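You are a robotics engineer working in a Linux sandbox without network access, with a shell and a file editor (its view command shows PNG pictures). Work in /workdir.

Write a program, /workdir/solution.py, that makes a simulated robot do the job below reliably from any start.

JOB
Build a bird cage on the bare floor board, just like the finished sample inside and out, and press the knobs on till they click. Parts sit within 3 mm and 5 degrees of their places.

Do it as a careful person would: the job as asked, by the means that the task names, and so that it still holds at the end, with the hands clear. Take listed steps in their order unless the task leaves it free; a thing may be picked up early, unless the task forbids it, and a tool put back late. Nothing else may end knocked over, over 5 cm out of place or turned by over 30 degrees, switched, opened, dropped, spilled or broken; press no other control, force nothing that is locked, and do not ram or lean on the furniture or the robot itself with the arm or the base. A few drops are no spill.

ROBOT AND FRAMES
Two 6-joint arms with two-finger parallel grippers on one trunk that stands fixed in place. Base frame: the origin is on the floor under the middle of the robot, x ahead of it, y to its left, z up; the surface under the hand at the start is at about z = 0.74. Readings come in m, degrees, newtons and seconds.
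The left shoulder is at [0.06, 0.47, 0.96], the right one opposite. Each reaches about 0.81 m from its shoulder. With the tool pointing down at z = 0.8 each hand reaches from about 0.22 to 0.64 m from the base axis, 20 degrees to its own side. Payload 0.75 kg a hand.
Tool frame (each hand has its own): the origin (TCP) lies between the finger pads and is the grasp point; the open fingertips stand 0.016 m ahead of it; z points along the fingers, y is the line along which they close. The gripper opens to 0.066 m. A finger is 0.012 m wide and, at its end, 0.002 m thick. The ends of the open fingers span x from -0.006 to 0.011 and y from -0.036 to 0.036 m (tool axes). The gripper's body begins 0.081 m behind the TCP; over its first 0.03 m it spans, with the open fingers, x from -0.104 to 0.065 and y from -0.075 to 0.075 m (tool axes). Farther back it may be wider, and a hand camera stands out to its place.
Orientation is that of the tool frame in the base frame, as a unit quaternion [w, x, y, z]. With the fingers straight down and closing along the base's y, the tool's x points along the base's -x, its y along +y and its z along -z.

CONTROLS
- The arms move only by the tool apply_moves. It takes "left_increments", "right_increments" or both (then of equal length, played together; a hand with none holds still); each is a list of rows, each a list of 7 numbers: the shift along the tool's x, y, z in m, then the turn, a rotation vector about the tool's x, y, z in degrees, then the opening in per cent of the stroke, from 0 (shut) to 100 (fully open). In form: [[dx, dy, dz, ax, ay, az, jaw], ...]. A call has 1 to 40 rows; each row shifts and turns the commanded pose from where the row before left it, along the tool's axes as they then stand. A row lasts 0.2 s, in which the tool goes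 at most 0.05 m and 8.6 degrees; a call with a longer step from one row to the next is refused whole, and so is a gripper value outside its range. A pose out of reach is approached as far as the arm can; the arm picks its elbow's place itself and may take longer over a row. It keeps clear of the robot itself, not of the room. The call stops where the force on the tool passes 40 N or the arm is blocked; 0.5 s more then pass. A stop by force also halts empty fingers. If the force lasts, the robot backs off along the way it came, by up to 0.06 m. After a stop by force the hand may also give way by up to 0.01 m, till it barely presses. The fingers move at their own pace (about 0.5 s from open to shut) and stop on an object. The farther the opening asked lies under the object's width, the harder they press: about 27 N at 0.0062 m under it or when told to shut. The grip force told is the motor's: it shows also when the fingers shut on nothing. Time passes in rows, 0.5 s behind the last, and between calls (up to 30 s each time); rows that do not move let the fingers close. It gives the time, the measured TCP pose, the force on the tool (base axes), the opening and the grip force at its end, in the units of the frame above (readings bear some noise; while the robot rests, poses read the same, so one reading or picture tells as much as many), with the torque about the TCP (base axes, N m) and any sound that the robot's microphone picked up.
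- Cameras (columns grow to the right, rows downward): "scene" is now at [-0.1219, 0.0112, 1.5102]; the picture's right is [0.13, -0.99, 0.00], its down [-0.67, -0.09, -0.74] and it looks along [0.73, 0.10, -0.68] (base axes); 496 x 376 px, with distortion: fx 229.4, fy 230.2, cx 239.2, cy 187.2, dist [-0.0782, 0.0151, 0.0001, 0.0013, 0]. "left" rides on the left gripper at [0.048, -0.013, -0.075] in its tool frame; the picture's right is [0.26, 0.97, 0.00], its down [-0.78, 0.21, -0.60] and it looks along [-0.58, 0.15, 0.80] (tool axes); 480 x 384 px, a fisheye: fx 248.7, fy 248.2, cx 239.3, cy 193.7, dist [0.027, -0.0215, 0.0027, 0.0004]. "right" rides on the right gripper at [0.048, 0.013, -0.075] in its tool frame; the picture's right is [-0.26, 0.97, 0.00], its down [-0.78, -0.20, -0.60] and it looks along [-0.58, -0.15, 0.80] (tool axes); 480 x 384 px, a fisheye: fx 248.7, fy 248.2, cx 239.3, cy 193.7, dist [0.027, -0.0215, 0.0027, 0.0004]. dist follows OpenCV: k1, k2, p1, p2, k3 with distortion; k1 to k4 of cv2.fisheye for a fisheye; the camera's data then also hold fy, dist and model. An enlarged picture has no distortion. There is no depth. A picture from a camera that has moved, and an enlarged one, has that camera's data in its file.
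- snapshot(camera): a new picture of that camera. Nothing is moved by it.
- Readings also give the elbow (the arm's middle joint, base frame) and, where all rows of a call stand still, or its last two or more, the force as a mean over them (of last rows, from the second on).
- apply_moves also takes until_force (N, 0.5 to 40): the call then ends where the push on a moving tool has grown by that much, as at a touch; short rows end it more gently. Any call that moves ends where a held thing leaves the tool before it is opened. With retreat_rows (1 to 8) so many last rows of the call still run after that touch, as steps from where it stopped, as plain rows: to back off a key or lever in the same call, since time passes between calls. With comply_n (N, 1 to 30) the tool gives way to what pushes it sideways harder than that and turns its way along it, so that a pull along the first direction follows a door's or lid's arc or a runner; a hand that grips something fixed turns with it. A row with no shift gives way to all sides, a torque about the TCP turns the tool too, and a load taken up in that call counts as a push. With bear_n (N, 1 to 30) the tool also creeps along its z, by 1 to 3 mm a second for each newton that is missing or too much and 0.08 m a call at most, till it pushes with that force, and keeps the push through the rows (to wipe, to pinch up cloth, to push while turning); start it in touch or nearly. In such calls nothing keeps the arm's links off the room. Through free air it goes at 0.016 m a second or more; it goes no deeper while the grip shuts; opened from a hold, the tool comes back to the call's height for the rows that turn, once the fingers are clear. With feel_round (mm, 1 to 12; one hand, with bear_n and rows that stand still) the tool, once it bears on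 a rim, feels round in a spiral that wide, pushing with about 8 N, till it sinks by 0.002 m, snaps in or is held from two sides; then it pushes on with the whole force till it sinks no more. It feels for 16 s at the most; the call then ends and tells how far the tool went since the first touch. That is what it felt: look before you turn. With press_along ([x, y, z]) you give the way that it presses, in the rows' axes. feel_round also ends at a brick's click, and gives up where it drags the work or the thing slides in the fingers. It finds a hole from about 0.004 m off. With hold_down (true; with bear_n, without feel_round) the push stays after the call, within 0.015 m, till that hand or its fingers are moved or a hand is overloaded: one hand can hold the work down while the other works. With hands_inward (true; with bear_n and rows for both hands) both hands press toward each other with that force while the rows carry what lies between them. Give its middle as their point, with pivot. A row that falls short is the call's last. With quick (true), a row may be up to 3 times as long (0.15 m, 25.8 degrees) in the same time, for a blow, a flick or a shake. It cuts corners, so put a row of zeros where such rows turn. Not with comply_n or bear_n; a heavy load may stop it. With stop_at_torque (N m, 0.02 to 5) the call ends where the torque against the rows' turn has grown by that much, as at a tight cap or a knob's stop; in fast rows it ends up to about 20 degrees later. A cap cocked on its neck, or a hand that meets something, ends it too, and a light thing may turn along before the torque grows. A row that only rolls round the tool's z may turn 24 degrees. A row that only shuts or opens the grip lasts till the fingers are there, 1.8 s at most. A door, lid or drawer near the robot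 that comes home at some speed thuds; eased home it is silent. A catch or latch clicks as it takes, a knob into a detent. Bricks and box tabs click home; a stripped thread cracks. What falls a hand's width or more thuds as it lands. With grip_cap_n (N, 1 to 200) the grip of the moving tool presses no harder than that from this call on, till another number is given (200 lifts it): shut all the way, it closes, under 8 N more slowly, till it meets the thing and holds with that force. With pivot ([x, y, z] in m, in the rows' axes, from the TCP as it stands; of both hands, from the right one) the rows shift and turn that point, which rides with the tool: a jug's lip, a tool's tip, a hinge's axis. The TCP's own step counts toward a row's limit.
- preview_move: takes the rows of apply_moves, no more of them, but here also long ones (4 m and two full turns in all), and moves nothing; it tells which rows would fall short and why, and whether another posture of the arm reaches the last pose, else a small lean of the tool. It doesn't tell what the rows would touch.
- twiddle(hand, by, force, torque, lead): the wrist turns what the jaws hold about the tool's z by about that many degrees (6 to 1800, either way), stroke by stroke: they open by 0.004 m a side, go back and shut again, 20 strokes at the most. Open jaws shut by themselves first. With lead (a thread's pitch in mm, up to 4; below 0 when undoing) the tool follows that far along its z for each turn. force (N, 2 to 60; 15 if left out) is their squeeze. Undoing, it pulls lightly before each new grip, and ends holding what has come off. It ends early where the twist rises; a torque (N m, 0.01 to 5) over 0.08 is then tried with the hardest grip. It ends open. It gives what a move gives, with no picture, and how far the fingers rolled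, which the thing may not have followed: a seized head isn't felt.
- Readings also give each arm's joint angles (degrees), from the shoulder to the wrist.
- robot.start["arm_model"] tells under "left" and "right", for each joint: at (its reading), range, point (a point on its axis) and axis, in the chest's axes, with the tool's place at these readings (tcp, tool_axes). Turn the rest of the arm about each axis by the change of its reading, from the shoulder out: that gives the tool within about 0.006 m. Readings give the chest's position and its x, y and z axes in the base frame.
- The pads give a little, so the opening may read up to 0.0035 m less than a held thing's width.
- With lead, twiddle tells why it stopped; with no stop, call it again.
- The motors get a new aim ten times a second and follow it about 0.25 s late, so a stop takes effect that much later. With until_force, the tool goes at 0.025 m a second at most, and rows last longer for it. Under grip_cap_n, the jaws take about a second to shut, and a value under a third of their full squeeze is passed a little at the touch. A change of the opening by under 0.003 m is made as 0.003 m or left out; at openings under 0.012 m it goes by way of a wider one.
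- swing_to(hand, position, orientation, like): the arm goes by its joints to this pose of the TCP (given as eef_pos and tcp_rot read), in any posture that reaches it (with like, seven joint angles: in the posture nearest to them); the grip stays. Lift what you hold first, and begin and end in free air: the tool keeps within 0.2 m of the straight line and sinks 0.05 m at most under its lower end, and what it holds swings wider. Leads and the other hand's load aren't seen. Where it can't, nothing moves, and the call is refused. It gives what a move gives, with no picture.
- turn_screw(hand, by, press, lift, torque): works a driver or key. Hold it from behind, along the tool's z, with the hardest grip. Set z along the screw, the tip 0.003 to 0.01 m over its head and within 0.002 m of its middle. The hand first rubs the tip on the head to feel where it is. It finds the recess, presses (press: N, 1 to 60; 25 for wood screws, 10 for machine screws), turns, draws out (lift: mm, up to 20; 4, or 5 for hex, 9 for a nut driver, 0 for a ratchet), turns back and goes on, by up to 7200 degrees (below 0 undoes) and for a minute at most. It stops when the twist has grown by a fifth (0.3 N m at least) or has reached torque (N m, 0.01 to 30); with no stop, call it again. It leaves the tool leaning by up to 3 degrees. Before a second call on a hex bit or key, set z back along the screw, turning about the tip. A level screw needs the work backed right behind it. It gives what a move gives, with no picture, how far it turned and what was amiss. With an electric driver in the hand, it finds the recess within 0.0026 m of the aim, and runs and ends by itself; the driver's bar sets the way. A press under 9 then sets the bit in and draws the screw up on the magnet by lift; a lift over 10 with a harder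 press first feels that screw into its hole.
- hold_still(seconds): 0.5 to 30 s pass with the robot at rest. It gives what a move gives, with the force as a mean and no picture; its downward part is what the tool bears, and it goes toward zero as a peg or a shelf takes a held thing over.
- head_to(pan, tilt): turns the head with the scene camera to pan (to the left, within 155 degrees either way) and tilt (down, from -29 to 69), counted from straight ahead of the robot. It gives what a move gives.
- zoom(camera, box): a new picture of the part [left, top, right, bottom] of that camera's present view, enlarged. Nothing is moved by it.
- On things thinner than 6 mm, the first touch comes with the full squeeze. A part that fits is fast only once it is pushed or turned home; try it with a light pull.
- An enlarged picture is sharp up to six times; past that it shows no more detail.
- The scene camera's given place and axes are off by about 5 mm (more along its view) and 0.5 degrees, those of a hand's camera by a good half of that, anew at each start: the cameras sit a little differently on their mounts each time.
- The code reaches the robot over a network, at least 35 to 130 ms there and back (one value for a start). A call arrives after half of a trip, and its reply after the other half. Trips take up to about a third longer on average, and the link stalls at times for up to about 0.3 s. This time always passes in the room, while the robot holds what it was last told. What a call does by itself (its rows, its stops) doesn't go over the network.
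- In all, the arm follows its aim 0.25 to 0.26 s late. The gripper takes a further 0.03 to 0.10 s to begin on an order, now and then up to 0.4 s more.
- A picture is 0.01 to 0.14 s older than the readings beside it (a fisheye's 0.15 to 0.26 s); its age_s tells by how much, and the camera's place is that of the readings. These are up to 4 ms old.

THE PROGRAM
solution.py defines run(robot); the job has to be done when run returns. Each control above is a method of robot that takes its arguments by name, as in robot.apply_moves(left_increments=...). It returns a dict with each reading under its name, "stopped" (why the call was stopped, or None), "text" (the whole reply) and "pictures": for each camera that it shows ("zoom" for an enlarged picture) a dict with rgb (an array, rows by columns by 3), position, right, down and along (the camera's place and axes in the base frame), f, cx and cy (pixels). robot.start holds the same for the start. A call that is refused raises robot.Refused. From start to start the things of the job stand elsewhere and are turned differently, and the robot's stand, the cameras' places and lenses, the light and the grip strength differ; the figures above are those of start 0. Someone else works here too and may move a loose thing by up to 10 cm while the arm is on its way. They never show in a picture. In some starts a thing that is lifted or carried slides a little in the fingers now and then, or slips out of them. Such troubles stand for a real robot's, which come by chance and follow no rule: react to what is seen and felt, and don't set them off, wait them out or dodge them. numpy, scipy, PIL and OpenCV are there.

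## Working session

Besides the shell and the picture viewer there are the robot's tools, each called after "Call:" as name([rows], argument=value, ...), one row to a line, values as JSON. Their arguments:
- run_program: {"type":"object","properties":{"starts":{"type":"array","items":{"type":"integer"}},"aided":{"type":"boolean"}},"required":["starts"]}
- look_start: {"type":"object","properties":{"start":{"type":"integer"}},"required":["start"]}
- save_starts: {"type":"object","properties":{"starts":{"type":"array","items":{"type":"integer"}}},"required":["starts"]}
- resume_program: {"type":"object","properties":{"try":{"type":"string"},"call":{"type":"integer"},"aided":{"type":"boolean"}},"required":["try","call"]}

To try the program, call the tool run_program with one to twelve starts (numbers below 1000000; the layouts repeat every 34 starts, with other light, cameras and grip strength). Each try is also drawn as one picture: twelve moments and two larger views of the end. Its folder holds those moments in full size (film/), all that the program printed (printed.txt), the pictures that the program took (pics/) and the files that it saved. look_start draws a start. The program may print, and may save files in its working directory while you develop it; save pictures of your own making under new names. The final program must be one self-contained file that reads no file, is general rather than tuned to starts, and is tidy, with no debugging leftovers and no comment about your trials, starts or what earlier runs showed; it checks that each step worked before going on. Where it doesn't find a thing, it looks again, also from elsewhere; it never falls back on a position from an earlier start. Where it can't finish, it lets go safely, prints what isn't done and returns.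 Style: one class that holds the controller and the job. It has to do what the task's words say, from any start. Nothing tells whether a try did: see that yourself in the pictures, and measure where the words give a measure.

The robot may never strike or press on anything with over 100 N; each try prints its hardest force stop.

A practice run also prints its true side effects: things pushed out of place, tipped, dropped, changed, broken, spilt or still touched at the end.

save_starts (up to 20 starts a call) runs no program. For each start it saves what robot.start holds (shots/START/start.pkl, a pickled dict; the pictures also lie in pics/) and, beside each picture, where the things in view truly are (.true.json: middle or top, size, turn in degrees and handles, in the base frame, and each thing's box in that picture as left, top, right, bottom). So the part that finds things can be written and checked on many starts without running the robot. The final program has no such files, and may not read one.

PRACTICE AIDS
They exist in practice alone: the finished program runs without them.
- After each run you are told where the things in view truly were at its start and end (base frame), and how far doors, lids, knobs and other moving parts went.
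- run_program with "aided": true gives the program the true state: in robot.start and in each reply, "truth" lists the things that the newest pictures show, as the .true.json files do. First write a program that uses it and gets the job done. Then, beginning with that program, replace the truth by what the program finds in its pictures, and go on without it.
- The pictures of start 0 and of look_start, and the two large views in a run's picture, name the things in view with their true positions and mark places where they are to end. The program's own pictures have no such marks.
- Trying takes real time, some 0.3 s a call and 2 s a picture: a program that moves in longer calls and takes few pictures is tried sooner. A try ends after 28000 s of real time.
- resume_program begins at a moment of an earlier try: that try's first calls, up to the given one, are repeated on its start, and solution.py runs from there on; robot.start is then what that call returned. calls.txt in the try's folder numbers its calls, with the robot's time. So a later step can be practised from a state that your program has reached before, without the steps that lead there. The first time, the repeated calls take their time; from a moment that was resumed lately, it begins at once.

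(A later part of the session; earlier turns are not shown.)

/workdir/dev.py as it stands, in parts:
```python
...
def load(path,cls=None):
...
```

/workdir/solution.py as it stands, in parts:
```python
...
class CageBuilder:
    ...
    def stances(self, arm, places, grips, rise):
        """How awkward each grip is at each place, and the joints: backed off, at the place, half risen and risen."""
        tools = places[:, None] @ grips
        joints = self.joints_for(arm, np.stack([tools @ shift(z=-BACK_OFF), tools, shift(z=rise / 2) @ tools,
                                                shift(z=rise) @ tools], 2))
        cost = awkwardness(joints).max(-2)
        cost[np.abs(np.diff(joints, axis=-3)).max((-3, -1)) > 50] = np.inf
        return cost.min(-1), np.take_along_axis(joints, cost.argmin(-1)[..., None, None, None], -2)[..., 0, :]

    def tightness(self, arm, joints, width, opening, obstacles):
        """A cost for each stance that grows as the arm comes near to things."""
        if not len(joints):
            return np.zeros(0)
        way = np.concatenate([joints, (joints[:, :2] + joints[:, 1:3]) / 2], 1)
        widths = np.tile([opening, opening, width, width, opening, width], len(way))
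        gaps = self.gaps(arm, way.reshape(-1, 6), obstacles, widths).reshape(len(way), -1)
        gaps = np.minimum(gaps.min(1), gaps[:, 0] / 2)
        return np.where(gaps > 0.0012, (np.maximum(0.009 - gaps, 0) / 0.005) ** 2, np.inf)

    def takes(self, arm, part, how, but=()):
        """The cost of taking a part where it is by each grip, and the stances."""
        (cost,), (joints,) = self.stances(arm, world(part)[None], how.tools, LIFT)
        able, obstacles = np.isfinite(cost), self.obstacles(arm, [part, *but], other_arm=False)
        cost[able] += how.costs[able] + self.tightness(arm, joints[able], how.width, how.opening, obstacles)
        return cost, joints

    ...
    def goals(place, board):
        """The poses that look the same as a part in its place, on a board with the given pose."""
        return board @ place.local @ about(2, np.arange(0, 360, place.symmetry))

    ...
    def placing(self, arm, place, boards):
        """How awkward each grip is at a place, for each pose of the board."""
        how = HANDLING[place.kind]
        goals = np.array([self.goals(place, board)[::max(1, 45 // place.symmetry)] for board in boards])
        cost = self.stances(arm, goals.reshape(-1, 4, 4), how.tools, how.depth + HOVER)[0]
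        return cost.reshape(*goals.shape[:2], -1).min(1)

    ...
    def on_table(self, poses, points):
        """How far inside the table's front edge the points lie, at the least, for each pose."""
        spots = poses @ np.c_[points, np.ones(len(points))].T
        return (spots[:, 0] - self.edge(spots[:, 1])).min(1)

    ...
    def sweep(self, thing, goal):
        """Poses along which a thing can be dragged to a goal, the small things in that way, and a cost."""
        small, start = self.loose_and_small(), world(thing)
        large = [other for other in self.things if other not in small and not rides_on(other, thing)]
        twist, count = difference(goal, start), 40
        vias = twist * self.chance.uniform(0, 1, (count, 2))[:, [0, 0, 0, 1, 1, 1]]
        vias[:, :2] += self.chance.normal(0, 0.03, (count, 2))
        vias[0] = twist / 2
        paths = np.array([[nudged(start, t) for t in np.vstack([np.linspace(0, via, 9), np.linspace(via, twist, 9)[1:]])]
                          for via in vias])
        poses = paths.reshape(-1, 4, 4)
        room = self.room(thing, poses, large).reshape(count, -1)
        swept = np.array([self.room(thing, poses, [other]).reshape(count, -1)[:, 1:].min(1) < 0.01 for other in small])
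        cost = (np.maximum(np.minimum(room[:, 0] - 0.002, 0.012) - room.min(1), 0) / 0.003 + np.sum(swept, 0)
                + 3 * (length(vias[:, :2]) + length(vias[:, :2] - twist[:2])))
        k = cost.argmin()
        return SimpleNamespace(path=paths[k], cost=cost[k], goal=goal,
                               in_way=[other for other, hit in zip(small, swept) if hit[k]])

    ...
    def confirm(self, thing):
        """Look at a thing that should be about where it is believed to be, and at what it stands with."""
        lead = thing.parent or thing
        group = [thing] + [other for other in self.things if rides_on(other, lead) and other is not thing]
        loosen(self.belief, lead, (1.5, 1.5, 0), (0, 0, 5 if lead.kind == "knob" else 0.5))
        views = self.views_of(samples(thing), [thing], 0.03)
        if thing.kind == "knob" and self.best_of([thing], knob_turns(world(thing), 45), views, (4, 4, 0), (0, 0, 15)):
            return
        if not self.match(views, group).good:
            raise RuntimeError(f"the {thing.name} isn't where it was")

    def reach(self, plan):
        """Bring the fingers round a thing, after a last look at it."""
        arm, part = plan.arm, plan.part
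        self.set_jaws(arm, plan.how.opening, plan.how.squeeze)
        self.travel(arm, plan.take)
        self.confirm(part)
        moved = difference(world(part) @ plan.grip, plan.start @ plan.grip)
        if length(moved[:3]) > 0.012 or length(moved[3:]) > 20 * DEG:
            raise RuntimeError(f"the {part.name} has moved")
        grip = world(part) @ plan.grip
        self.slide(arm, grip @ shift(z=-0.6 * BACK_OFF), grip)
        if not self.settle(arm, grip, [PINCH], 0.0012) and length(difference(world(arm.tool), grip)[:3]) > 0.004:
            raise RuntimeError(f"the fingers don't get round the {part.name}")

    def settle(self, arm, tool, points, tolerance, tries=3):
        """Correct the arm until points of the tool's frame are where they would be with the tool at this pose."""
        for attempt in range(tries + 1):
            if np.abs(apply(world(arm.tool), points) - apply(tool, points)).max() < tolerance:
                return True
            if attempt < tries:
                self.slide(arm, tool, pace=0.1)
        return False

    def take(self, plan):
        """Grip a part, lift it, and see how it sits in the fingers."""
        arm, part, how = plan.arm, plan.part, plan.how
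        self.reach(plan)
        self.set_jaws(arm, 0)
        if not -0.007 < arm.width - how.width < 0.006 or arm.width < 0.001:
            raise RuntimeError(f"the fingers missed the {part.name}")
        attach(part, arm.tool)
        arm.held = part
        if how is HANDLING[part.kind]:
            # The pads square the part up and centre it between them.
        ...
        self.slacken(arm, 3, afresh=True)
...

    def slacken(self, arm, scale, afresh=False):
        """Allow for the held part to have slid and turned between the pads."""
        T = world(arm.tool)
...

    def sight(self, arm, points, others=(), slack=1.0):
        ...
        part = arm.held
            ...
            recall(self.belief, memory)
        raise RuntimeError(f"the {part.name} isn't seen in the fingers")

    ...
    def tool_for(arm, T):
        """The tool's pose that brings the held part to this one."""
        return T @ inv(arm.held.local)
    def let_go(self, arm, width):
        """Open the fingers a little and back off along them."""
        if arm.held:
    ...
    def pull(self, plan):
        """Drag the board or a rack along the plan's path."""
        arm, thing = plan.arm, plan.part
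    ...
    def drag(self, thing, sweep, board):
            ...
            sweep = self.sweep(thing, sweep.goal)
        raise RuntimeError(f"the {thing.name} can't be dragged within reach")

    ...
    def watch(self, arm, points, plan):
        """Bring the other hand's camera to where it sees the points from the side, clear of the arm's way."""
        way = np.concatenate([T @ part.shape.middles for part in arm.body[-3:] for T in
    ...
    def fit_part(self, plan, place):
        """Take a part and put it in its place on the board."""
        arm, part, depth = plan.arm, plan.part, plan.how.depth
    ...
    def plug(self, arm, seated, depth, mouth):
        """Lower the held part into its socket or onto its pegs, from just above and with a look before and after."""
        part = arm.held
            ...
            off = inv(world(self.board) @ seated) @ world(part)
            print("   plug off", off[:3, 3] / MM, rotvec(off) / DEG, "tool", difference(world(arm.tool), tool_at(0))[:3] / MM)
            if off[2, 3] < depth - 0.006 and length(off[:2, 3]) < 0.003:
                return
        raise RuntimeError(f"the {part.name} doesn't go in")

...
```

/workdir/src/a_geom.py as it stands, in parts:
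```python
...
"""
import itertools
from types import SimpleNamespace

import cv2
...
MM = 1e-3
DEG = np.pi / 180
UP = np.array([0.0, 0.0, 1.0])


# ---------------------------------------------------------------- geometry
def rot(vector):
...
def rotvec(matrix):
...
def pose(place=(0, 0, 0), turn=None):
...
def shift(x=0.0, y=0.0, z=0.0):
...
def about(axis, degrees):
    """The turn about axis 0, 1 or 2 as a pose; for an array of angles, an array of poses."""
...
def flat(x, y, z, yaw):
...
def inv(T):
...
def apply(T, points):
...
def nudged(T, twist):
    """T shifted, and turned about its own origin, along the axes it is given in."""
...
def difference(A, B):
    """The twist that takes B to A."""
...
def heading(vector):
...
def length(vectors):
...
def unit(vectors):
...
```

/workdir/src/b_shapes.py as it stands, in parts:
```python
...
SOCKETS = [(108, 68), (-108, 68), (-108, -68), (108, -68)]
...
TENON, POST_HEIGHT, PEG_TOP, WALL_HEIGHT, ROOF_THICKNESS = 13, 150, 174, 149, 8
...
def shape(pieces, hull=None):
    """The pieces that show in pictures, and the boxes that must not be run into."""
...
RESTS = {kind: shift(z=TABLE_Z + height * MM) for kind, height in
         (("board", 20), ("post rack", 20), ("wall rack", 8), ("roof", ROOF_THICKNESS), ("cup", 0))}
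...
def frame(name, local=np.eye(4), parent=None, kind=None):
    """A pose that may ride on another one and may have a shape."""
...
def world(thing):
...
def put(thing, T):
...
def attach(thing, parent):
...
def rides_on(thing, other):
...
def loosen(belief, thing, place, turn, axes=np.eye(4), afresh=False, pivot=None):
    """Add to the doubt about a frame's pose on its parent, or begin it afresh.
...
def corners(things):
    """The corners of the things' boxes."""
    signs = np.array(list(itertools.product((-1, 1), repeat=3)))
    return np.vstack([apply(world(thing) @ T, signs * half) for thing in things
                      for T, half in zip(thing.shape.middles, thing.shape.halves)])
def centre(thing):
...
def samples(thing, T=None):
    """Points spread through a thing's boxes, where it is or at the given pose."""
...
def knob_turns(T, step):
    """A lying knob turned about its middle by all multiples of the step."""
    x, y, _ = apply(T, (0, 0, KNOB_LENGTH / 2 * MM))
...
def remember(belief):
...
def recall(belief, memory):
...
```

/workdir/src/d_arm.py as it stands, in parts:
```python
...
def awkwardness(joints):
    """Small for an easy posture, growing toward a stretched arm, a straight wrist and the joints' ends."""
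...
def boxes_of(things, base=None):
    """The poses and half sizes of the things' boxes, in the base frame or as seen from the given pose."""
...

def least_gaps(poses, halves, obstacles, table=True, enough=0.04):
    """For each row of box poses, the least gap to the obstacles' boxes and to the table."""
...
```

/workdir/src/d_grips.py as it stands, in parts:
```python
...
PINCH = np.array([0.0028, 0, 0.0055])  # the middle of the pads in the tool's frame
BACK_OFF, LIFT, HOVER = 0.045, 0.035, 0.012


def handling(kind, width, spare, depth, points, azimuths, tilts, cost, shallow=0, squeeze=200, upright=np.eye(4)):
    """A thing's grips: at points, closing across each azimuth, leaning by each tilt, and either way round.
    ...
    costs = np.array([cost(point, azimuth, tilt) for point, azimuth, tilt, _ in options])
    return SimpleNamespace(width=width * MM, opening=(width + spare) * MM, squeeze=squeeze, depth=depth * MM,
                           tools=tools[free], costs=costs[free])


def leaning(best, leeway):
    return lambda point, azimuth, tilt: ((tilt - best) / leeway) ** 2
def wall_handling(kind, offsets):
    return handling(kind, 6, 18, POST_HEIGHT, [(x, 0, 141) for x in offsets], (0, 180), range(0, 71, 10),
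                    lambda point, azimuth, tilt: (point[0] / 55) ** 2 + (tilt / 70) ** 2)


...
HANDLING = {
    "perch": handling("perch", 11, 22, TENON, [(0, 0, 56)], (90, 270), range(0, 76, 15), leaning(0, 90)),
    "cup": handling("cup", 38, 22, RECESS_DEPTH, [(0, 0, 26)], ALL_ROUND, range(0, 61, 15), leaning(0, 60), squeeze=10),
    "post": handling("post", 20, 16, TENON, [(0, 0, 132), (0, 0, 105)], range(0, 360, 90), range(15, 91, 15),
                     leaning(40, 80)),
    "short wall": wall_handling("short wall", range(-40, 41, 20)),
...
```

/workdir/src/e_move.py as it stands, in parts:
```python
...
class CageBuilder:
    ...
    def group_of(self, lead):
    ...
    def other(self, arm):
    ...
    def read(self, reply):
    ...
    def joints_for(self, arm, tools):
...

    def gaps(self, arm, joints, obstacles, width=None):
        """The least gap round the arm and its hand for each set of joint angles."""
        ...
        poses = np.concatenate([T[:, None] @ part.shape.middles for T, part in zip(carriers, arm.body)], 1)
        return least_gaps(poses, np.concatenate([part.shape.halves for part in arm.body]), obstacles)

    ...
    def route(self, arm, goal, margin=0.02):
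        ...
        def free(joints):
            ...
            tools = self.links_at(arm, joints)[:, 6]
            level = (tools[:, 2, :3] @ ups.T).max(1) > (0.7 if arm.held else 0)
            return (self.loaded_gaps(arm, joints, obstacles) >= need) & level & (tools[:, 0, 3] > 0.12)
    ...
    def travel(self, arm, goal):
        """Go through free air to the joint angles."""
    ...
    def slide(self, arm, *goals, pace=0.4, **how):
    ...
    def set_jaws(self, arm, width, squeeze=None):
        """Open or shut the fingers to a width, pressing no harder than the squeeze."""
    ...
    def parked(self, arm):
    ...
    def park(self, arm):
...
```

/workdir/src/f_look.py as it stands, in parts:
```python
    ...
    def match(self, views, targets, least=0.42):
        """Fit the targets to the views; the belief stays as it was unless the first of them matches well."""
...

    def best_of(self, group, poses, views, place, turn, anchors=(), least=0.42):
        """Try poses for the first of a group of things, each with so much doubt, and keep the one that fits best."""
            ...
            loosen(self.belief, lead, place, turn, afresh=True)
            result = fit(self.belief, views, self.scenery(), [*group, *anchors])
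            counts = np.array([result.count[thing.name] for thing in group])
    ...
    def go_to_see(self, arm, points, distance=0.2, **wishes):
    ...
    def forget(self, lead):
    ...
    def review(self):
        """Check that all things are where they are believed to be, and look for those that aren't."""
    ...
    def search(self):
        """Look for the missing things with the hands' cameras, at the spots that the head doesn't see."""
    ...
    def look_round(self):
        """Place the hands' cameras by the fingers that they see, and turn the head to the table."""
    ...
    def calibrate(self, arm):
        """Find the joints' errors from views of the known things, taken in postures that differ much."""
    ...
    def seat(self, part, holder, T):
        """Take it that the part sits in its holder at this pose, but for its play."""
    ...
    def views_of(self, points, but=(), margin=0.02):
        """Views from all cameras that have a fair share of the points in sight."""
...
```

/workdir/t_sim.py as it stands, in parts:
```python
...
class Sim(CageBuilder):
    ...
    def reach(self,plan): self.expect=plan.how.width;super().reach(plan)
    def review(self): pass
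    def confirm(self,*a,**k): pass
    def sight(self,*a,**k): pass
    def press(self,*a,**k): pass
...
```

```bash
cd /workdir && cat > src/g_plan.py <<'E'
    # ------------------------------------------------------------ choosing grips and spots

    def stances(self, arm, places, grips, rise):
        """How awkward each grip is at each place, and the joints: backed off, at the place, half risen and risen."""
        tools = places[:, None] @ grips
        joints = self.joints_for(arm, np.stack([tools @ shift(z=-BACK_OFF), tools, shift(z=rise / 2) @ tools,
                                                shift(z=rise) @ tools], 2))
        cost = awkwardness(joints).max(-2)
        cost[np.abs(np.diff(joints, axis=-3)).max((-3, -1)) > 50] = np.inf
        return cost.min(-1), np.take_along_axis(joints, cost.argmin(-1)[..., None, None, None], -2)[..., 0, :]

    def tightness(self, arm, joints, width, opening, obstacles):
        """A cost for each stance that grows as the arm comes near to things."""
        if not len(joints):
            return np.zeros(0)
        way = np.concatenate([joints, (joints[:, :2] + joints[:, 1:3]) / 2], 1)
        widths = np.tile([opening, opening, width, width, opening, width], len(way))
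        gaps = self.gaps(arm, way.reshape(-1, 6), obstacles, widths, 0.018).reshape(len(way), -1)
        gaps = np.minimum(gaps.min(1), gaps[:, 0] / 2)
        return np.where(gaps > 0.0012, (np.maximum(0.009 - gaps, 0) / 0.005) ** 2, np.inf)

    def takes(self, arm, part, how, but=()):
        """The cost of taking a part where it is by each grip, and the stances."""
        (cost,), (joints,) = self.stances(arm, world(part)[None], how.tools, how.lift)
        able, obstacles = np.isfinite(cost), self.obstacles(arm, [part, *but], other_arm=False)
        cost[able] += how.costs[able] + self.tightness(arm, joints[able], how.width, how.opening, obstacles)
        return cost, joints

    def offers(self, part, how):
        """For each arm that can take a part, or already holds it, the grips with their costs and stances."""
        for arm in self.arms:
            if arm.held is part:
                return [(arm, inv(part.local)[None], np.zeros(1), arm.joints[None])]
        found = [(arm, *self.takes(arm, part, how)) for arm in self.arms]
        return [(arm, how.tools[np.isfinite(cost)], cost[np.isfinite(cost)], joints[np.isfinite(cost), 0])
                for arm, cost, joints in found if np.isfinite(cost).any()]

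    def plan(self, part, how, offers, goals, rise, extra=0.0):
        """The best of the offered grips to take a part to one of the goals, each of which may cost extra."""
        best = SimpleNamespace(cost=np.inf, part=part)
        for arm, grips, taking, take in offers if len(goals) else ():
            obstacles = self.obstacles(arm, [part], other_arm=False)
            putting, put_down = self.stances(arm, goals, grips, rise)
            total = putting + taking + np.reshape(extra, (-1, 1))
            order = np.argsort(total, axis=None)[:min(np.isfinite(total).sum(), 1500)]
            for first in range(0, len(order), 20):
                goal, grip = np.unravel_index(order[first:first + 20], total.shape)
                if total[goal[0], grip[0]] > best.cost:
                    break
                cost = total[goal, grip] + self.tightness(arm, put_down[goal, grip], how.width, how.width + 0.01, obstacles)
                k = cost.argmin()
                if cost[k] < best.cost:
                    best = SimpleNamespace(cost=cost[k], arm=arm, part=part, how=how, grip=grips[grip[k]],
                                           goal=goals[goal[k]], start=world(part).copy(), place=None,
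                                           take=take[grip[k]], hover=put_down[goal[k], grip[k], 3])
        return best

    @staticmethod
    def goals(place, board):
        """The poses that look the same as a part in its place, on a board with the given pose."""
        return board @ place.local @ about(2, np.arange(0, 360, place.symmetry))

    def plans_for(self, part, places):
        """A plan to take the part to each of the places."""
        how, plans = HANDLING[part.kind], []
        offers = self.offers(part, how)
        for place in places:
            goals = self.goals(place, world(self.board))[:None if place.kind == part.kind else 0]
            # A wall may be let go a little early, so that the fingers stay clear of the pegs.
            plans.append(cheapest(self.plan(part, how, offers, shift(z=z) @ goals, how.depth + HOVER - z, z / 0.02)
                                  for z in ((0, 0.012, 0.024) if "wall" in part.kind else (0,))))
            plans[-1].place = place
        return plans

    def share_out(self, parts, places):
        """The plans that bring the parts to the places at the least cost, and that cost."""
        plans = [self.plans_for(part, places) for part in parts]
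        cost = np.reshape([min(plan.cost, 20) + 99 * (plan.part.kind != plan.place.kind) for row in plans for plan in row],
                          (len(parts), len(places)))
        pairs = linear_sum_assignment(cost)
        return [plans[i][j] for i, j in zip(*pairs)], cost[pairs].sum()

    @staticmethod
    @contextmanager
    def supposing(moves):
        """Suppose for a while that parts have gone to other poses."""
        before = [(part, part.local) for part, _ in moves]
        for part, T in moves:
            put(part, T)
        yield
        for part, local in before:
            part.local = local

    def first_of(self, parts, places):
        """The plan to go on with: the one after which the rest is easiest."""
        def outlook(plan):
            with self.supposing([(plan.part, plan.goal)]):
                return 1.2 * plan.cost + self.share_out([part for part in parts if part is not plan.part],
                                                        [place for place in places if place is not plan.place])[1]

        plans = self.share_out(parts, places)[0]
        return min([plan for plan in plans if np.isfinite(plan.cost)], key=outlook, default=plans[0])

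    def placing(self, arm, place, boards):
        """How awkward each grip is at a place, for each pose of the board."""
        how = HANDLING[place.kind]
        goals = np.array([self.goals(place, board)[::max(1, 45 // place.symmetry)] for board in boards])
        cost = self.stances(arm, goals.reshape(-1, 4, 4), how.tools, how.depth + HOVER)[0]
        return cost.reshape(*goals.shape[:2], -1).min(1)

    def onward(self, kind, spots, board):
        """How awkward it is to take a part from each of the spots to a place, on a board with the given pose."""
        how, cost = HANDLING[kind], np.full(len(spots), 12.0)
        for arm in self.arms if len(spots) else ():
            placing = np.min([self.placing(arm, place, [board])[0] for place in self.places
                              if place.kind == kind and not place.part], 0) + how.costs
            cost = np.minimum(cost, (self.stances(arm, spots, how.tools, how.lift)[0] + placing).min(1))
        return cost

    @staticmethod
    def room(thing, poses, obstacles):
        """The gap between a thing in each pose and some boxes."""
        return least_gaps(poses[:, None] @ thing.shape.middles, thing.shape.halves, obstacles, False, 0.12)

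    def on_table(self, poses, points):
        """How far inside the table's front edge the points lie, at the least, for each pose."""
        spots = poses @ np.c_[points, np.ones(len(points))].T
        return (spots[:, 0] - self.edge(spots[:, 1])).min(1)

    def plan_aside(self, part, way=()):
        """A plan to lay a part on a free spot, out of the way of the cage, from where it can go to its place."""
        how = HANDLING.get("lying " + part.kind, HANDLING[part.kind])
        spots = np.array([flat(*spot, 0, yaw) for *spot, yaw in
                          self.chance.uniform((0.27, -0.52, 0), (0.68, 0.55, 360), (2500, 3))]) @ RESTS[part.kind]
        spots[:100, :2, 3] = world(part)[:2, 3]
        room = self.room(part, spots, boxes_of([thing for thing in self.things if thing is not part]))
        room = np.minimum(room, self.room(part, spots, swept(self.board, [self.site])) - 0.04)
        room = np.minimum(room, self.room(part, spots, way)) if len(way) else room
        inside = self.on_table(spots, corners([frame("", kind=part.kind)]))
        good = np.flatnonzero((room > 0.018) & (inside > 0.02))[:300]
        extra = (self.onward(part.kind, spots[good], self.site) + (np.maximum(0.08 - room[good], 0) / 0.04) ** 2
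                 + np.maximum(0.05 - inside[good], 0) / 0.03 + 2 * length(spots[good, :2, 3] - world(part)[:2, 3]))
        best = np.argsort(extra)[:60]
        return self.plan(part, how, self.offers(part, how), spots[good[best]], how.lift, extra[best])

    def hemmed_in(self):
        """The knobs that can't be taken well once the cage stands."""
        parts, places = [sorted((thing for thing in group if thing.kind != "knob"), key=lambda thing: thing.kind)
                         for group in (self.parts, self.places)]
        with self.supposing([(part, world(place)) for part, place in zip(parts, places)]):
            return [knob for knob in self.loose_and_small() if knob.kind == "knob"
                    and self.room(knob, world(knob)[None], boxes_of([self.board]))[0] < 0.11
                    and min(self.takes(arm, knob, HANDLING["lying knob"])[0].min() for arm in self.arms) > 2]

    def loose_and_small(self):
        return [part for part in self.parts if part in self.things and part.parent is None and part.kind in ("knob", "cup")]

    def sweep(self, thing, goal):
        """Poses along which a thing can be dragged to a goal, the small things in that way, and a cost."""
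        small, start = self.loose_and_small(), world(thing)
        large = boxes_of([other for other in self.things if other not in small and not rides_on(other, thing)])
        twist, count = difference(goal, start), 40
        vias = twist * self.chance.uniform(0, 1, (count, 2))[:, [0, 0, 0, 1, 1, 1]]
        vias[:, :2] += self.chance.normal(0, 0.03, (count, 2))
        vias[0] = twist / 2
        paths = np.array([[nudged(start, t) for t in np.vstack([np.linspace(0, via, 9), np.linspace(via, twist, 9)[1:]])]
                          for via in vias])
        poses = paths.reshape(-1, 4, 4)
        room = self.room(thing, poses, large).reshape(count, -1)
        hits = np.array([self.room(thing, poses, boxes_of([other])).reshape(count, -1)[:, 1:].min(1) < 0.01 for other in small])
        cost = (np.maximum(np.minimum(room[:, 0] - 0.002, 0.012) - room.min(1), 0) / 0.003 + np.sum(hits, 0)
                + 3 * (length(vias[:, :2]) + length(vias[:, :2] - twist[:2])))
        k = cost.argmin()
        return SimpleNamespace(path=paths[k], cost=cost[k], in_way=[other for other, hit in zip(small, hits) if hit[k]])

    def best_site(self, thing, poses, cost):
        """Of the poses with their costs, the best one to drag a thing to."""
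        cost = cost + 0.6 * sum(self.room(thing, poses, boxes_of([other])) < 0.01 for other in self.loose_and_small())
        return poses[min(np.argsort(cost)[:8], key=lambda k: cost[k] + 0.5 * self.sweep(thing, poses[k]).cost)]

    def free_sites(self, thing, poses, feet):
        """Those of the poses in which a thing is clear of the other large things, with its feet on the table."""
        small = self.loose_and_small()
        large = boxes_of([other for other in self.things if other not in small and not rides_on(other, thing)])
        poses = poses[(self.room(thing, poses, large) > 0.02) & (self.on_table(poses, feet) > 0.006)]
        if not len(poses):
            raise RuntimeError(f"there is no room for the {thing.name} within reach")
        return poses

    def building_site(self):
        """A pose of the board in which the arms reach all its places."""
        boards = np.array([flat(x, y, 0, yaw) @ RESTS["board"] for x in np.arange(0.36, 0.5, 0.02)
                           for y in np.arange(-0.1, 0.19, 0.025) for yaw in range(0, 360, 15)])
        boards = self.free_sites(self.board, boards, np.array([(x, y, 0) for x, y in SOCKETS]) * MM)
        boards = boards[np.argsort(boards[:, 0, 3] + 0.3 * np.abs(boards[:, 1, 3] - 0.04))[:260]]
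        cost = 0.4 * length(rotvec(boards @ inv(world(self.board))))
        for kind in sorted({place.kind for place in self.places}):
            how, parts = HANDLING[kind], [part for part in self.parts if part.kind == kind and part in self.things]
            # Taking a part is counted no dearer than laying it aside first.
            taking = [np.min([how.costs + 4] + [self.takes(arm, part, how, self.parts)[0] for part in parts], 0)
                      for arm in self.arms]
            for place in self.places:
                if place.kind == kind and kind != "cup":
                    cost += np.minimum(15, np.min([(self.placing(arm, place, boards) + grips).min(1)
                                                   for arm, grips in zip(self.arms, taking)], 0))
        return self.best_site(self.board, boards, cost)

    def rack_site(self, part):
        """A pose of its rack from which a part can go to its place; the nearer to the rack's own, the better."""
        rack, spread = part.parent, np.array([0.04, 0.04, 0, 0, 0, 15 * DEG])
        racks = np.array([nudged(world(rack), twist) for twist in self.chance.standard_normal((400, 6)) * spread])
        racks = self.free_sites(rack, racks, corners([frame("", kind=rack.kind)]) * 0.7)
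        away = np.array([self.displacement(T, rack.home) for T in racks])
        return self.best_site(rack, racks, self.onward(part.kind, racks @ part.local, world(self.board)) + away + (away > 1))

    @staticmethod
    def displacement(T, home):
        """How far a rack stands from its own pose; up to 1, it may be left so."""
        off = difference(T, home)
        return max(length(off[:3]) / 0.03, length(off[3:]) / (15 * DEG))

    def plan_pull(self, thing, path):
        """The arm and grip that drag a thing best, and farthest, along a path."""
        how, best = HANDLING[thing.kind], SimpleNamespace(cost=np.inf)
        for arm in self.arms:
            awkward, joints = self.stances(arm, path, how.tools, how.lift)
            awkward[1:][np.abs(np.diff(joints[:, :, 1], axis=0)).max(-1) > 30] = np.inf
            cost = np.maximum.accumulate(awkward) + how.costs + np.linspace(10, 0, len(path))[:, None]
            cost[:2] = np.inf
            obstacles = self.obstacles(arm, self.group_of(thing), other_arm=False)
            taking = self.takes(arm, thing, how)[0]
            for grip in np.argsort(cost.min(0) + taking)[:25]:
                able = np.isfinite(np.maximum.accumulate(awkward[:, grip]))
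                tight = np.full(len(path), np.inf)
                tight[able] = self.tightness(arm, joints[able, grip], how.width, how.width, obstacles)
                total = cost[:, grip] + np.maximum.accumulate(tight) + taking[grip]
                if total.min() < best.cost:
                    best = SimpleNamespace(cost=total.min(), arm=arm, part=thing, how=how, grip=how.tools[grip],
                                           start=path[0], take=joints[0, grip, 0], path=path[1:total.argmin() + 1])
        return best

E
python3 - <<'E'
p='src/a_geom.py';s=open(p).read()
s=s.replace("import itertools\n","import itertools\nfrom contextlib import contextmanager\n")
open(p,'w').write(s)
p='src/d_arm.py';s=open(p).read()
s=s.replace('''def least_gaps(''','''def swept(thing, poses):
    """The boxes of a thing in all of the poses."""
    return np.concatenate([T @ thing.shape.middles for T in poses]), np.tile(thing.shape.halves, (len(poses), 1))


def least_gaps(''',1)
open(p,'w').write(s)
p='src/d_grips.py';s=open(p).read()
s=s.replace("BACK_OFF, LIFT, HOVER = 0.045, 0.035, 0.012","BACK_OFF, HOVER = 0.045, 0.012")
s=s.replace("shallow=0, squeeze=200, upright","shallow=0, squeeze=200, lift=30, upright")
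s=s.replace("depth=depth * MM,\n","depth=depth * MM,\n                           lift=lift * MM,")
s=s.replace("lift=lift * MM,                           tools","lift=lift * MM, tools")
s=s.replace("(tilt / 70) ** 2)\n","(tilt / 70) ** 2, lift=36)\n")
s=s.replace('''def leaning(''','''def cheapest(plans):
    return min(plans, key=lambda plan: plan.cost, default=SimpleNamespace(cost=np.inf))


def leaning(''')
s=s.rstrip('\n')+'''
STAGES = (("cup",), ("post", "perch"), ("short wall", "door wall", "long wall"), ("roof",), ("knob",))


'''
open(p,'w').write(s)
p='src/e_move.py';s=open(p).read()
s=s.replace("def gaps(self, arm, joints, obstacles, width=None):","def gaps(self, arm, joints, obstacles, width=None, enough=0.04):")
s=s.replace("for part in arm.body]), obstacles)","for part in arm.body]), obstacles, True, enough)")
open(p,'w').write(s)
E
cat > src/h_job.py <<'E'
    # ------------------------------------------------------------ taking and putting down

    def confirm(self, thing):
        """Look at a thing that should be about where it is believed to be, and at what it stands with."""
        lead = thing.parent or thing
        group = [thing] + [other for other in self.group_of(lead) if other is not thing and other in self.things]
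        loosen(self.belief, lead, (1.5, 1.5, 0), (0, 0, 5 if lead.kind == "knob" else 0.5))
        views = self.views_of(samples(thing), [thing], 0.03)
        if lead.kind == "knob":
            good = self.best_of([thing], knob_turns(world(thing), 45), views, (4, 4, 0), (0, 0, 15), 0.55)
        else:
            good = self.match(views, group).good
        if not good:
            if thing is lead:
                self.forget(thing)
            raise RuntimeError(f"the {thing.name} isn't where it was")

    def reach(self, plan):
        """Bring the fingers round a thing, after a last look at it."""
        arm, part = plan.arm, plan.part
        self.park(self.other(arm))
        self.set_jaws(arm, plan.how.opening, plan.how.squeeze)
        self.travel(arm, plan.take)
        self.confirm(part)
        moved = difference(world(part) @ plan.grip, plan.start @ plan.grip)
        if length(moved[:3]) > 0.012 or length(moved[3:]) > 20 * DEG:
            raise RuntimeError(f"the {part.name} has moved")
        grip = world(part) @ plan.grip
        self.slide(arm, grip @ shift(z=-0.6 * BACK_OFF), grip)
        if not self.settle(arm, grip, [PINCH], 0.0012) and length(difference(world(arm.tool), grip)[:3]) > 0.004:
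            raise RuntimeError(f"the fingers don't get round the {part.name}")

    def settle(self, arm, tool, points, tolerance, tries=3):
        """Correct the arm until points of the tool's frame are where they would be with the tool at this pose."""
        for attempt in range(tries + 1):
            if np.abs(apply(world(arm.tool), points) - apply(tool, points)).max() < tolerance:
                return True
            if attempt < tries:
                self.slide(arm, tool, pace=0.1)
        return False

    def take(self, plan):
        """Grip a part and lift it, unless it is held already."""
        arm, part, how = plan.arm, plan.part, plan.how
        if arm.held is part:
            return
        self.reach(plan)
        self.set_jaws(arm, 0)
        if not -0.007 < arm.width - how.width < 0.006 or arm.width < 0.001:
            raise RuntimeError(f"the fingers missed the {part.name}")
        attach(part, arm.tool)
        arm.held = part
        if how is HANDLING[part.kind]:
            # The pads square the part up and centre it between them.
            off = difference(pose(-PINCH) @ part.local @ plan.grip @ pose(PINCH), np.eye(4)) * (1, 0, 1, 0, 1, 0)
            part.local = pose(PINCH + off[:3], rot(off[3:])) @ pose(-PINCH) @ inv(plan.grip)
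        self.slacken(arm, 3, afresh=True)
        self.slide(arm, shift(z=how.lift) @ world(arm.tool), pace=0.25, touching=True)

    def slacken(self, arm, scale, afresh=False):
        """Allow for the held part to have slid and turned between the pads."""
        T = world(arm.tool)
        loosen(self.belief, arm.held, scale * np.array((0.5, 0.15, 0.5)), scale * np.array((0.25, 0.8, 0.25)), T, afresh,
               apply(T, PINCH))

    def sight(self, arm, patches, slack=1.0):
        """See the held part anew together with the cage, round each patch of points."""
        part, cage = arm.held, self.group_of(self.board)
        views = [view for points in patches for view in self.views_of(points, [part, *cage])]
        for scale in (slack, 10):
            memory = remember(self.belief)
            self.slacken(arm, scale)
            if self.match(views, [part, *cage]).good:
                return
            recall(self.belief, memory)
        raise RuntimeError(f"the {part.name} isn't seen in the fingers")

    @staticmethod
    def tool_for(arm, T):
        """The tool's pose that brings the held part to this one."""
        return T @ inv(arm.held.local)

    def let_go(self, arm, width):
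        """Open the fingers a little and back off along them."""
        if arm.held:
            attach(arm.held, None)
            arm.held = None
        self.set_jaws(arm, width)
        self.slide(arm, world(arm.tool) @ shift(z=-BACK_OFF), touching=True)

    def lay_aside(self, plan):
        arm, part = plan.arm, plan.part
        self.take(plan)
        self.travel(arm, plan.hover)
        goal = plan.goal @ plan.grip
        self.slide(arm, shift(z=0.008) @ goal, shift(z=0.0005) @ goal, pace=0.25, touching=True)
        self.let_go(arm, plan.how.opening)
        T = world(part)
        yaw = heading(T[:, 2] if part.kind == "knob" else T[:, 0])
        put(part, flat(*centre(part)[:2], 0, yaw) @ RESTS[part.kind])
        loosen(self.belief, part, (3, 3, 0), (0, 0, 4), afresh=True)
        self.confirm(part)

    # ------------------------------------------------------------ dragging

    def pull(self, plan):
        """Drag the board or a rack along the plan's path."""
        arm, thing = plan.arm, plan.part
        self.reach(plan)
        self.set_jaws(arm, plan.how.width + 0.008 if thing is self.board else 0)
        grip = inv(world(thing)) @ world(arm.tool)
        self.slide(arm, *(plan.path @ grip), pace=0.35, touching=True)
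        T = world(arm.tool) @ inv(grip)
        put(thing, flat(*T[:2, 3], 0, heading(T[:, 0])) @ RESTS[thing.kind])
        self.let_go(arm, plan.how.opening)
        loosen(self.belief, thing, (4, 4, 0), (0, 0, 3), afresh=True)
        self.confirm(thing)

    def drag(self, thing, goal):
        """Lay a thing that is in the way aside, or else pull the board or a rack toward a goal."""
        sweep = self.sweep(thing, goal)
        plan = cheapest(self.plan_aside(part, swept(thing, sweep.path)) for part in sweep.in_way)
        if np.isfinite(plan.cost):
            return self.lay_aside(plan)
        plan = self.plan_pull(thing, sweep.path)
        if not np.isfinite(plan.cost):
            raise RuntimeError(f"the {thing.name} can't be dragged within reach")
        return self.pull(plan)

    # ------------------------------------------------------------ fitting the parts

    def watch(self, arm, points, depth):
        """Bring the other hand's camera to where it sees the points from the side, clear of the arm's way."""
        way = [swept(part, [shift(z=-depth - HOVER) @ world(part) @ shift(z=z) for z in (0, -BACK_OFF)])
               for part in arm.body[-3:]]

        def aslant(ways, _):
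            return 2 * np.abs(ways[:, 0]) + 4 * np.abs(ways[:, 2] + 0.55)

        self.go_to_see(self.other(arm), points, preference=aslant, but=[arm.held, self.board],
                       keep_off=[np.concatenate(boxes) for boxes in zip(*way)])

    def fit_part(self, plan):
        """Take a part and put it in its place on the board."""
        arm, part, place, depth = plan.arm, plan.part, plan.place, plan.how.depth
        seated = inv(world(self.board)) @ plan.goal
        early = seated[2, 3] - place.local[2, 3]
        seated[2, 3] -= early
        self.take(plan)
        self.travel(arm, plan.hover)
        mouth = samples(part, shift(z=depth) @ world(self.board) @ seated)
        mouth = mouth[mouth[:, 2] < mouth[:, 2].min() + 0.03]
        self.watch(arm, mouth, depth)
        loosen(self.belief, self.board, (0.7, 0.7, 0), (0, 0, 0.3))
        self.sight(arm, [np.vstack([mouth, samples(part)])])
        if "wall" in part.kind:
            self.thread_wall(arm, seated, early)
        else:
            self.plug(arm, seated, depth, mouth)
        if part.kind == "knob":
            self.press(arm)
        self.let_go(arm, plan.how.width + 0.01)
        self.seat(part, self.board, world(self.board) @ seated)
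        place.part = part
        self.confirm(part)

    def plug(self, arm, seated, depth, mouth):
        """Lower the held part into its socket or onto its pegs, from just above and with a look before and after."""
        part = arm.held
        tips = apply(inv(world(arm.tool)), mouth + UP * HOVER)

        def tool_at(height):
            return self.tool_for(arm, shift(z=height) @ world(self.board) @ seated)

        for _ in range(6):
            self.slide(arm, tool_at(depth + 0.004), pace=0.2)
            self.sight(arm, [np.vstack([mouth, samples(part)])], 0.3)
            self.settle(arm, tool_at(depth + 0.003), tips, 0.0008)
            self.slide(arm, tool_at(0), pace=0.12, touching=True)
            loosen(self.belief, self.board, (0.5, 0.5, 0), (0, 0, 0.2))
            self.sight(arm, [np.vstack([mouth, samples(part)])], 2)
            off = inv(world(self.board) @ seated) @ world(part)
            print("   plug off", off[:3, 3] / MM, rotvec(off) / DEG, "tool", difference(world(arm.tool), tool_at(0))[:3] / MM)
            if off[2, 3] < depth - 0.006 and length(off[:2, 3]) < 0.003:
                return
        raise RuntimeError(f"the {part.name} doesn't go in")

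    def thread_wall(self, arm, seated, early):
        """Bring the held wall into the grooves of its two posts, one corner after the other, and lower it."""
        wall = arm.held
        half = wall.shape.halves[0, 0]
        feet = np.array([(-half, 0, 0), (half, 0, 0)])
        posts = [min((place.part for place in self.places if place.kind == "post"),
                     key=lambda post: length(post.local[:3, 3] - foot)) for foot in apply(seated, feet)]

        def grooves():
            """Where the wall's lower corners go into the posts' tops."""
            out = []
            for post, inward in zip(posts, (seated[:3, 0], -seated[:3, 0])):
                side = np.rint(post.local[:3, :3].T @ inward)
                out.append(apply(world(post), (7 * side + UP * POST_HEIGHT) * MM))
            return np.array(out)

        def tool_at(heights, along, across=(0, 0)):
            """In mm: the corners' heights over the posts, the shift along the wall, and each corner's shift across."""
            ends = grooves()
            ends += MM * (np.outer(heights, UP) + np.outer(across, unit(np.cross(UP, ends[1] - ends[0]))))
            way = unit(ends[1] - ends[0])
            side = unit(np.cross(UP, way))
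            axes = np.array([way, side, np.cross(way, side)]).T
            return self.tool_for(arm, pose(ends.mean(0) + along * MM * way, axes))

        def look(slack):
            for post in posts:
                loosen(self.belief, post, (0.1, 0.1, 0), (0.05, 0.05, 0.3))
            self.sight(arm, [end + CUBE * 0.008 for end in grooves()], slack)
            print("   corners", ((apply(world(wall), feet) - grooves()) @ (world(self.board) @ seated)[:3, :3]).ravel() / MM)
            return (apply(world(wall), feet) - grooves())[:, 2] / MM

        entered = 0
        for miss in (0, 0, 0, 0.6, -0.6, 0, 1.2, -1.2, 0.6, -0.6, 1.8, -1.8):
            heights, along, across = (((3, 11), 1.2, (miss, 0)), ((-5, 3), -1.0, (0, miss)))[entered]
            self.slide(arm, tool_at(heights, along, across), pace=0.1, touching=bool(entered))
            look(0.3)
            self.settle(arm, tool_at(heights, along, across), apply(wall.local, feet), 0.0005, 2)
            self.slide(arm, tool_at(np.subtract(heights, 8), along, across), pace=0.08, touching=True)
            entered = int(np.sum(np.cumprod(look(1.5) < -2)))
            if entered == 2:
                break
        else:
            raise RuntimeError(f"the {wall.name} doesn't go into its grooves")
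        self.slide(arm, tool_at((-20, -20), 0), pace=0.1, touching=True)
        self.slide(arm, self.tool_for(arm, shift(z=early) @ world(self.board) @ seated), pace=0.25, touching=True)

    def press(self, arm):
        """Push down on the knob, harder each time, until it clicks."""
        here = self.tool_for(arm, world(arm.held))
        for force in (15, 28):
            reply = self.slide(arm, here, pace=0.1, force=-force * UP, touching=True)
            print("   press", force, reply.text[-300:])
            if "click" in reply.text:
                break
        self.slide(arm, world(arm.tool), pace=0.1, touching=True)

    # ------------------------------------------------------------ the job

    def next_step(self):
        """Do the next thing that is to be done."""
        held = [arm.held for arm in self.arms if arm.held]
        if self.board not in self.things:
            raise RuntimeError("the board isn't found")
        for arm in self.arms:
            if len(arm.visited) < 4:
                return self.calibrate(arm)
        if self.site is None:
            self.search()
            self.site = self.building_site()
            for rack in self.racks:
                rack.home = world(rack).copy()
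        if not any(place.part for place in self.places) and not held:
            off = difference(self.site, world(self.board))
            if length(off[:3]) > 0.008 or length(off[3:]) > 4 * DEG:
                return self.drag(self.board, self.site)
            plan = cheapest(self.plan_aside(knob) for knob in self.hemmed_in())
            if np.isfinite(plan.cost):
                return self.lay_aside(plan)
        for rack in self.racks:
            if len(self.group_of(rack)) == 1 and self.displacement(world(rack), rack.home) > 1.2 and not held:
                return self.drag(rack, rack.home)
        places = next(filter(None, ([place for place in self.places if place.kind in stage and not place.part]
                                    for stage in STAGES)))
        parts = held or [part for part in self.parts if part in self.things and part.parent is not self.board
                         and any(place.kind == part.kind for place in places)]
        if not parts:
            self.search()
            raise RuntimeError(f"no {places[0].kind} is found")
        plan = self.first_of(parts, places)
        if plan.cost > 3 and plan.part.kind in RESTS:
            aside = self.plan_aside(plan.part)
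            if aside.cost + 2 < plan.cost:
                return self.lay_aside(aside)
        if plan.cost > 9 and plan.part.parent in self.racks and "wall" in plan.part.kind:
            return self.drag(plan.part.parent, self.rack_site(plan.part))
        if not np.isfinite(plan.cost):
            raise RuntimeError(f"the {plan.part.name} can't be brought to its place")
        return self.fit_part(plan)

    def recover(self):
        for arm in self.arms:
            if not arm.held and not self.parked(arm):
                self.park(arm)

    def build(self, afresh=True):
        if afresh:
            self.look_round()
        for _ in range(60):
            if all(place.part for place in self.places):
                break
            try:
                self.review()
                self.next_step()
            except RuntimeError as trouble:
                print(trouble)
                self.recover()
        for arm in self.arms:
            self.park(arm)


E
python3 - <<'E'
p='src/a_geom.py';s=open(p).read()
s=s.replace("UP = np.array([0.0, 0.0, 1.0])\n","UP = np.array([0.0, 0.0, 1.0])\nCUBE = np.array(list(itertools.product((-1, 1), repeat=3)))\n")
open(p,'w').write(s)
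p='src/b_shapes.py';s=open(p).read()
s=s.replace("    signs = np.array(list(itertools.product((-1, 1), repeat=3)))\n","").replace("signs * half","CUBE * half")
open(p,'w').write(s)
p='src/f_look.py';s=open(p).read()
s=s.replace("turn, anchors=(), least","turn, least").replace("[*group, *anchors]","group")
open(p,'w').write(s)
p='t_sim.py';s=open(p).read()
s=s.replace("    def review(self): pass\n","    def review(self): pass\n    def search(self): pass\n")
open(p,'w').write(s)
E
time python3 t_sim.py 0 1 2 3
```

```text
 0 15 (0.36,0.08,75) 46s sim 719s > knob2L3.6 PULL-boardL0.0 > knob1L3.4 cupL3.6 post2L1.0 perch1R0.3 post4R0.2 post5R0.1 post3R0.7 short2L0.0 short1L0.6 door3L0.6 long4L0.8 roofR0.5 knob2L2.4 knob2L1.0 knob2L1.0 knob1L2.4 knob3L2.4 > knob4R3.1 knob4R2.6 | the left arm finds no free way
 1 11 (0.38,0.08,165) 48s sim 558s > cupL1.2 > knob4L2.3 PULL-boardR3.1 PULL-boardL0.0 cupL1.9 post2R0.4 noview post4R0.3 perch1R0.4 post3R0.8 post5R0.3 short1L0.1 long4L0.5 door3L0.1 short2L2.8 roofR0.5 knob3R2.5 knob3R1.0 knob3R1.0 knob3R1.0 | the right arm finds no free way
 2 8 (0.44,-0.08,-90) 29s sim 423s > cupR0.7 > knob3L3.8 PULL-boardR2.1 cupR1.2 post2R0.6 post4R0.3 post3R0.1 perch1R0.1 post5R0.1 short2L1.1 door3L1.8 | the wall rack can't be dragged within reach
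 3 0 (0.38,0.12,-0) 94s sim 847s > knob2L2.5 > knob3L2.9 PULL-boardL0.4 > knob4L4.9 > cupR2.3 > cupR1.9 > cupR1.9 > cupR1.9 > cupR1.9 > cupR1.9 > cupR1.9 > cupR1.9 > cupR1.9 > cupR1.9 > cupR1.9 > cupR1.9 > cupR1.9 > cupR1.9 > cupR1.9 > cupR1.9 > cupR1.9 > cupR1.9 > cupR1.9 > cupR1.9 > cupR1.9 > cupR1.9 > cupR1.9 > cupR1.9 > cupR1.9 > cupR1.9 > cupR1.9 > cupR1.9 > cupR1.9 > cupR1.9 > cupR1.9 > cupR1.9 > cupR1.9 > cupR1.9 > cupR1.9 > cupR1.9 > cupR1.9 > cupR1.9 > cupR1.9 > cupR1.9 > cupR1.9 > cupR1.9 > cupR1.9 > cupR1.9 > cupR1.9 > cupR1.9 > cupR1.9 > cupR1.9 > cupR1.9 > cupR1.9 > cupR1.9 > cupR1.9 > cupR1.9 > cupR1.9 > cupR1.9 > cupR1.9 | 
real	2m24.049s
user	3m20.946s
sys	0m14.191s
```

```bash
cd /workdir && python3 - <<'E'
p='src/e_move.py';s=open(p).read()
s=s.replace("> (0.7 if arm.held else 0)","> (0.7 * ups[0] @ ups[1] if arm.held else 0)")
open(p,'w').write(s)
p='src/h_job.py';s=open(p).read()
old=s[s.index("            aside = self.plan_aside(plan.part)\n"):s.index("        if plan.cost > 9 and")]
new='''            aside = self.plan_aside(plan.part)
            if aside.cost < plan.cost + 1:
                with self.supposing([(plan.part, aside.goal)]):
                    later = cheapest(self.plans_for(plan.part, places)).cost
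                if later + 2 < plan.cost:
                    return self.lay_aside(aside)
'''
s=s.replace(old,new)
open(p,'w').write(s)
E
cat > t_r.py <<'E'
from t_sim import *
d=load('v/sim2.pkl',Sim)
w=[p for p in d.parts if p.parent is d.racks[1]];print([p.name for p in w]);rack=d.racks[1]
print(world(rack)[:3,3],heading(world(rack)[:,0]))
g=d.rack_site(w[-1]);print(g[:3,3],heading(g[:,0]),d.onward(w[-1].kind,(g@w[-1].local)[None],world(d.board)))
how=HANDLING['wall rack']
for a in d.arms:
    (c,),(j,)=d.stances(a,world(rack)[None],how.tools,how.lift);t=d.takes(a,rack,how)[0];print(a.name,np.isfinite(c).sum(),np.sort(t)[:5])
print([p.cost for p in d.plans_for(w[0],[p for p in d.places if not p.part and 'wall' in p.kind])])
E
python3 t_r.py
```

```text
['short wall 1 of the wall rack', 'long wall 4 of the wall rack']
[0.59 0.22 0.75] -89.45434240658427
[0.56 0.2  0.75] -76.9090959653871 [2.73]
left 34 [inf inf inf inf inf]
right 0 [inf inf inf inf inf]
[inf, inf]
```

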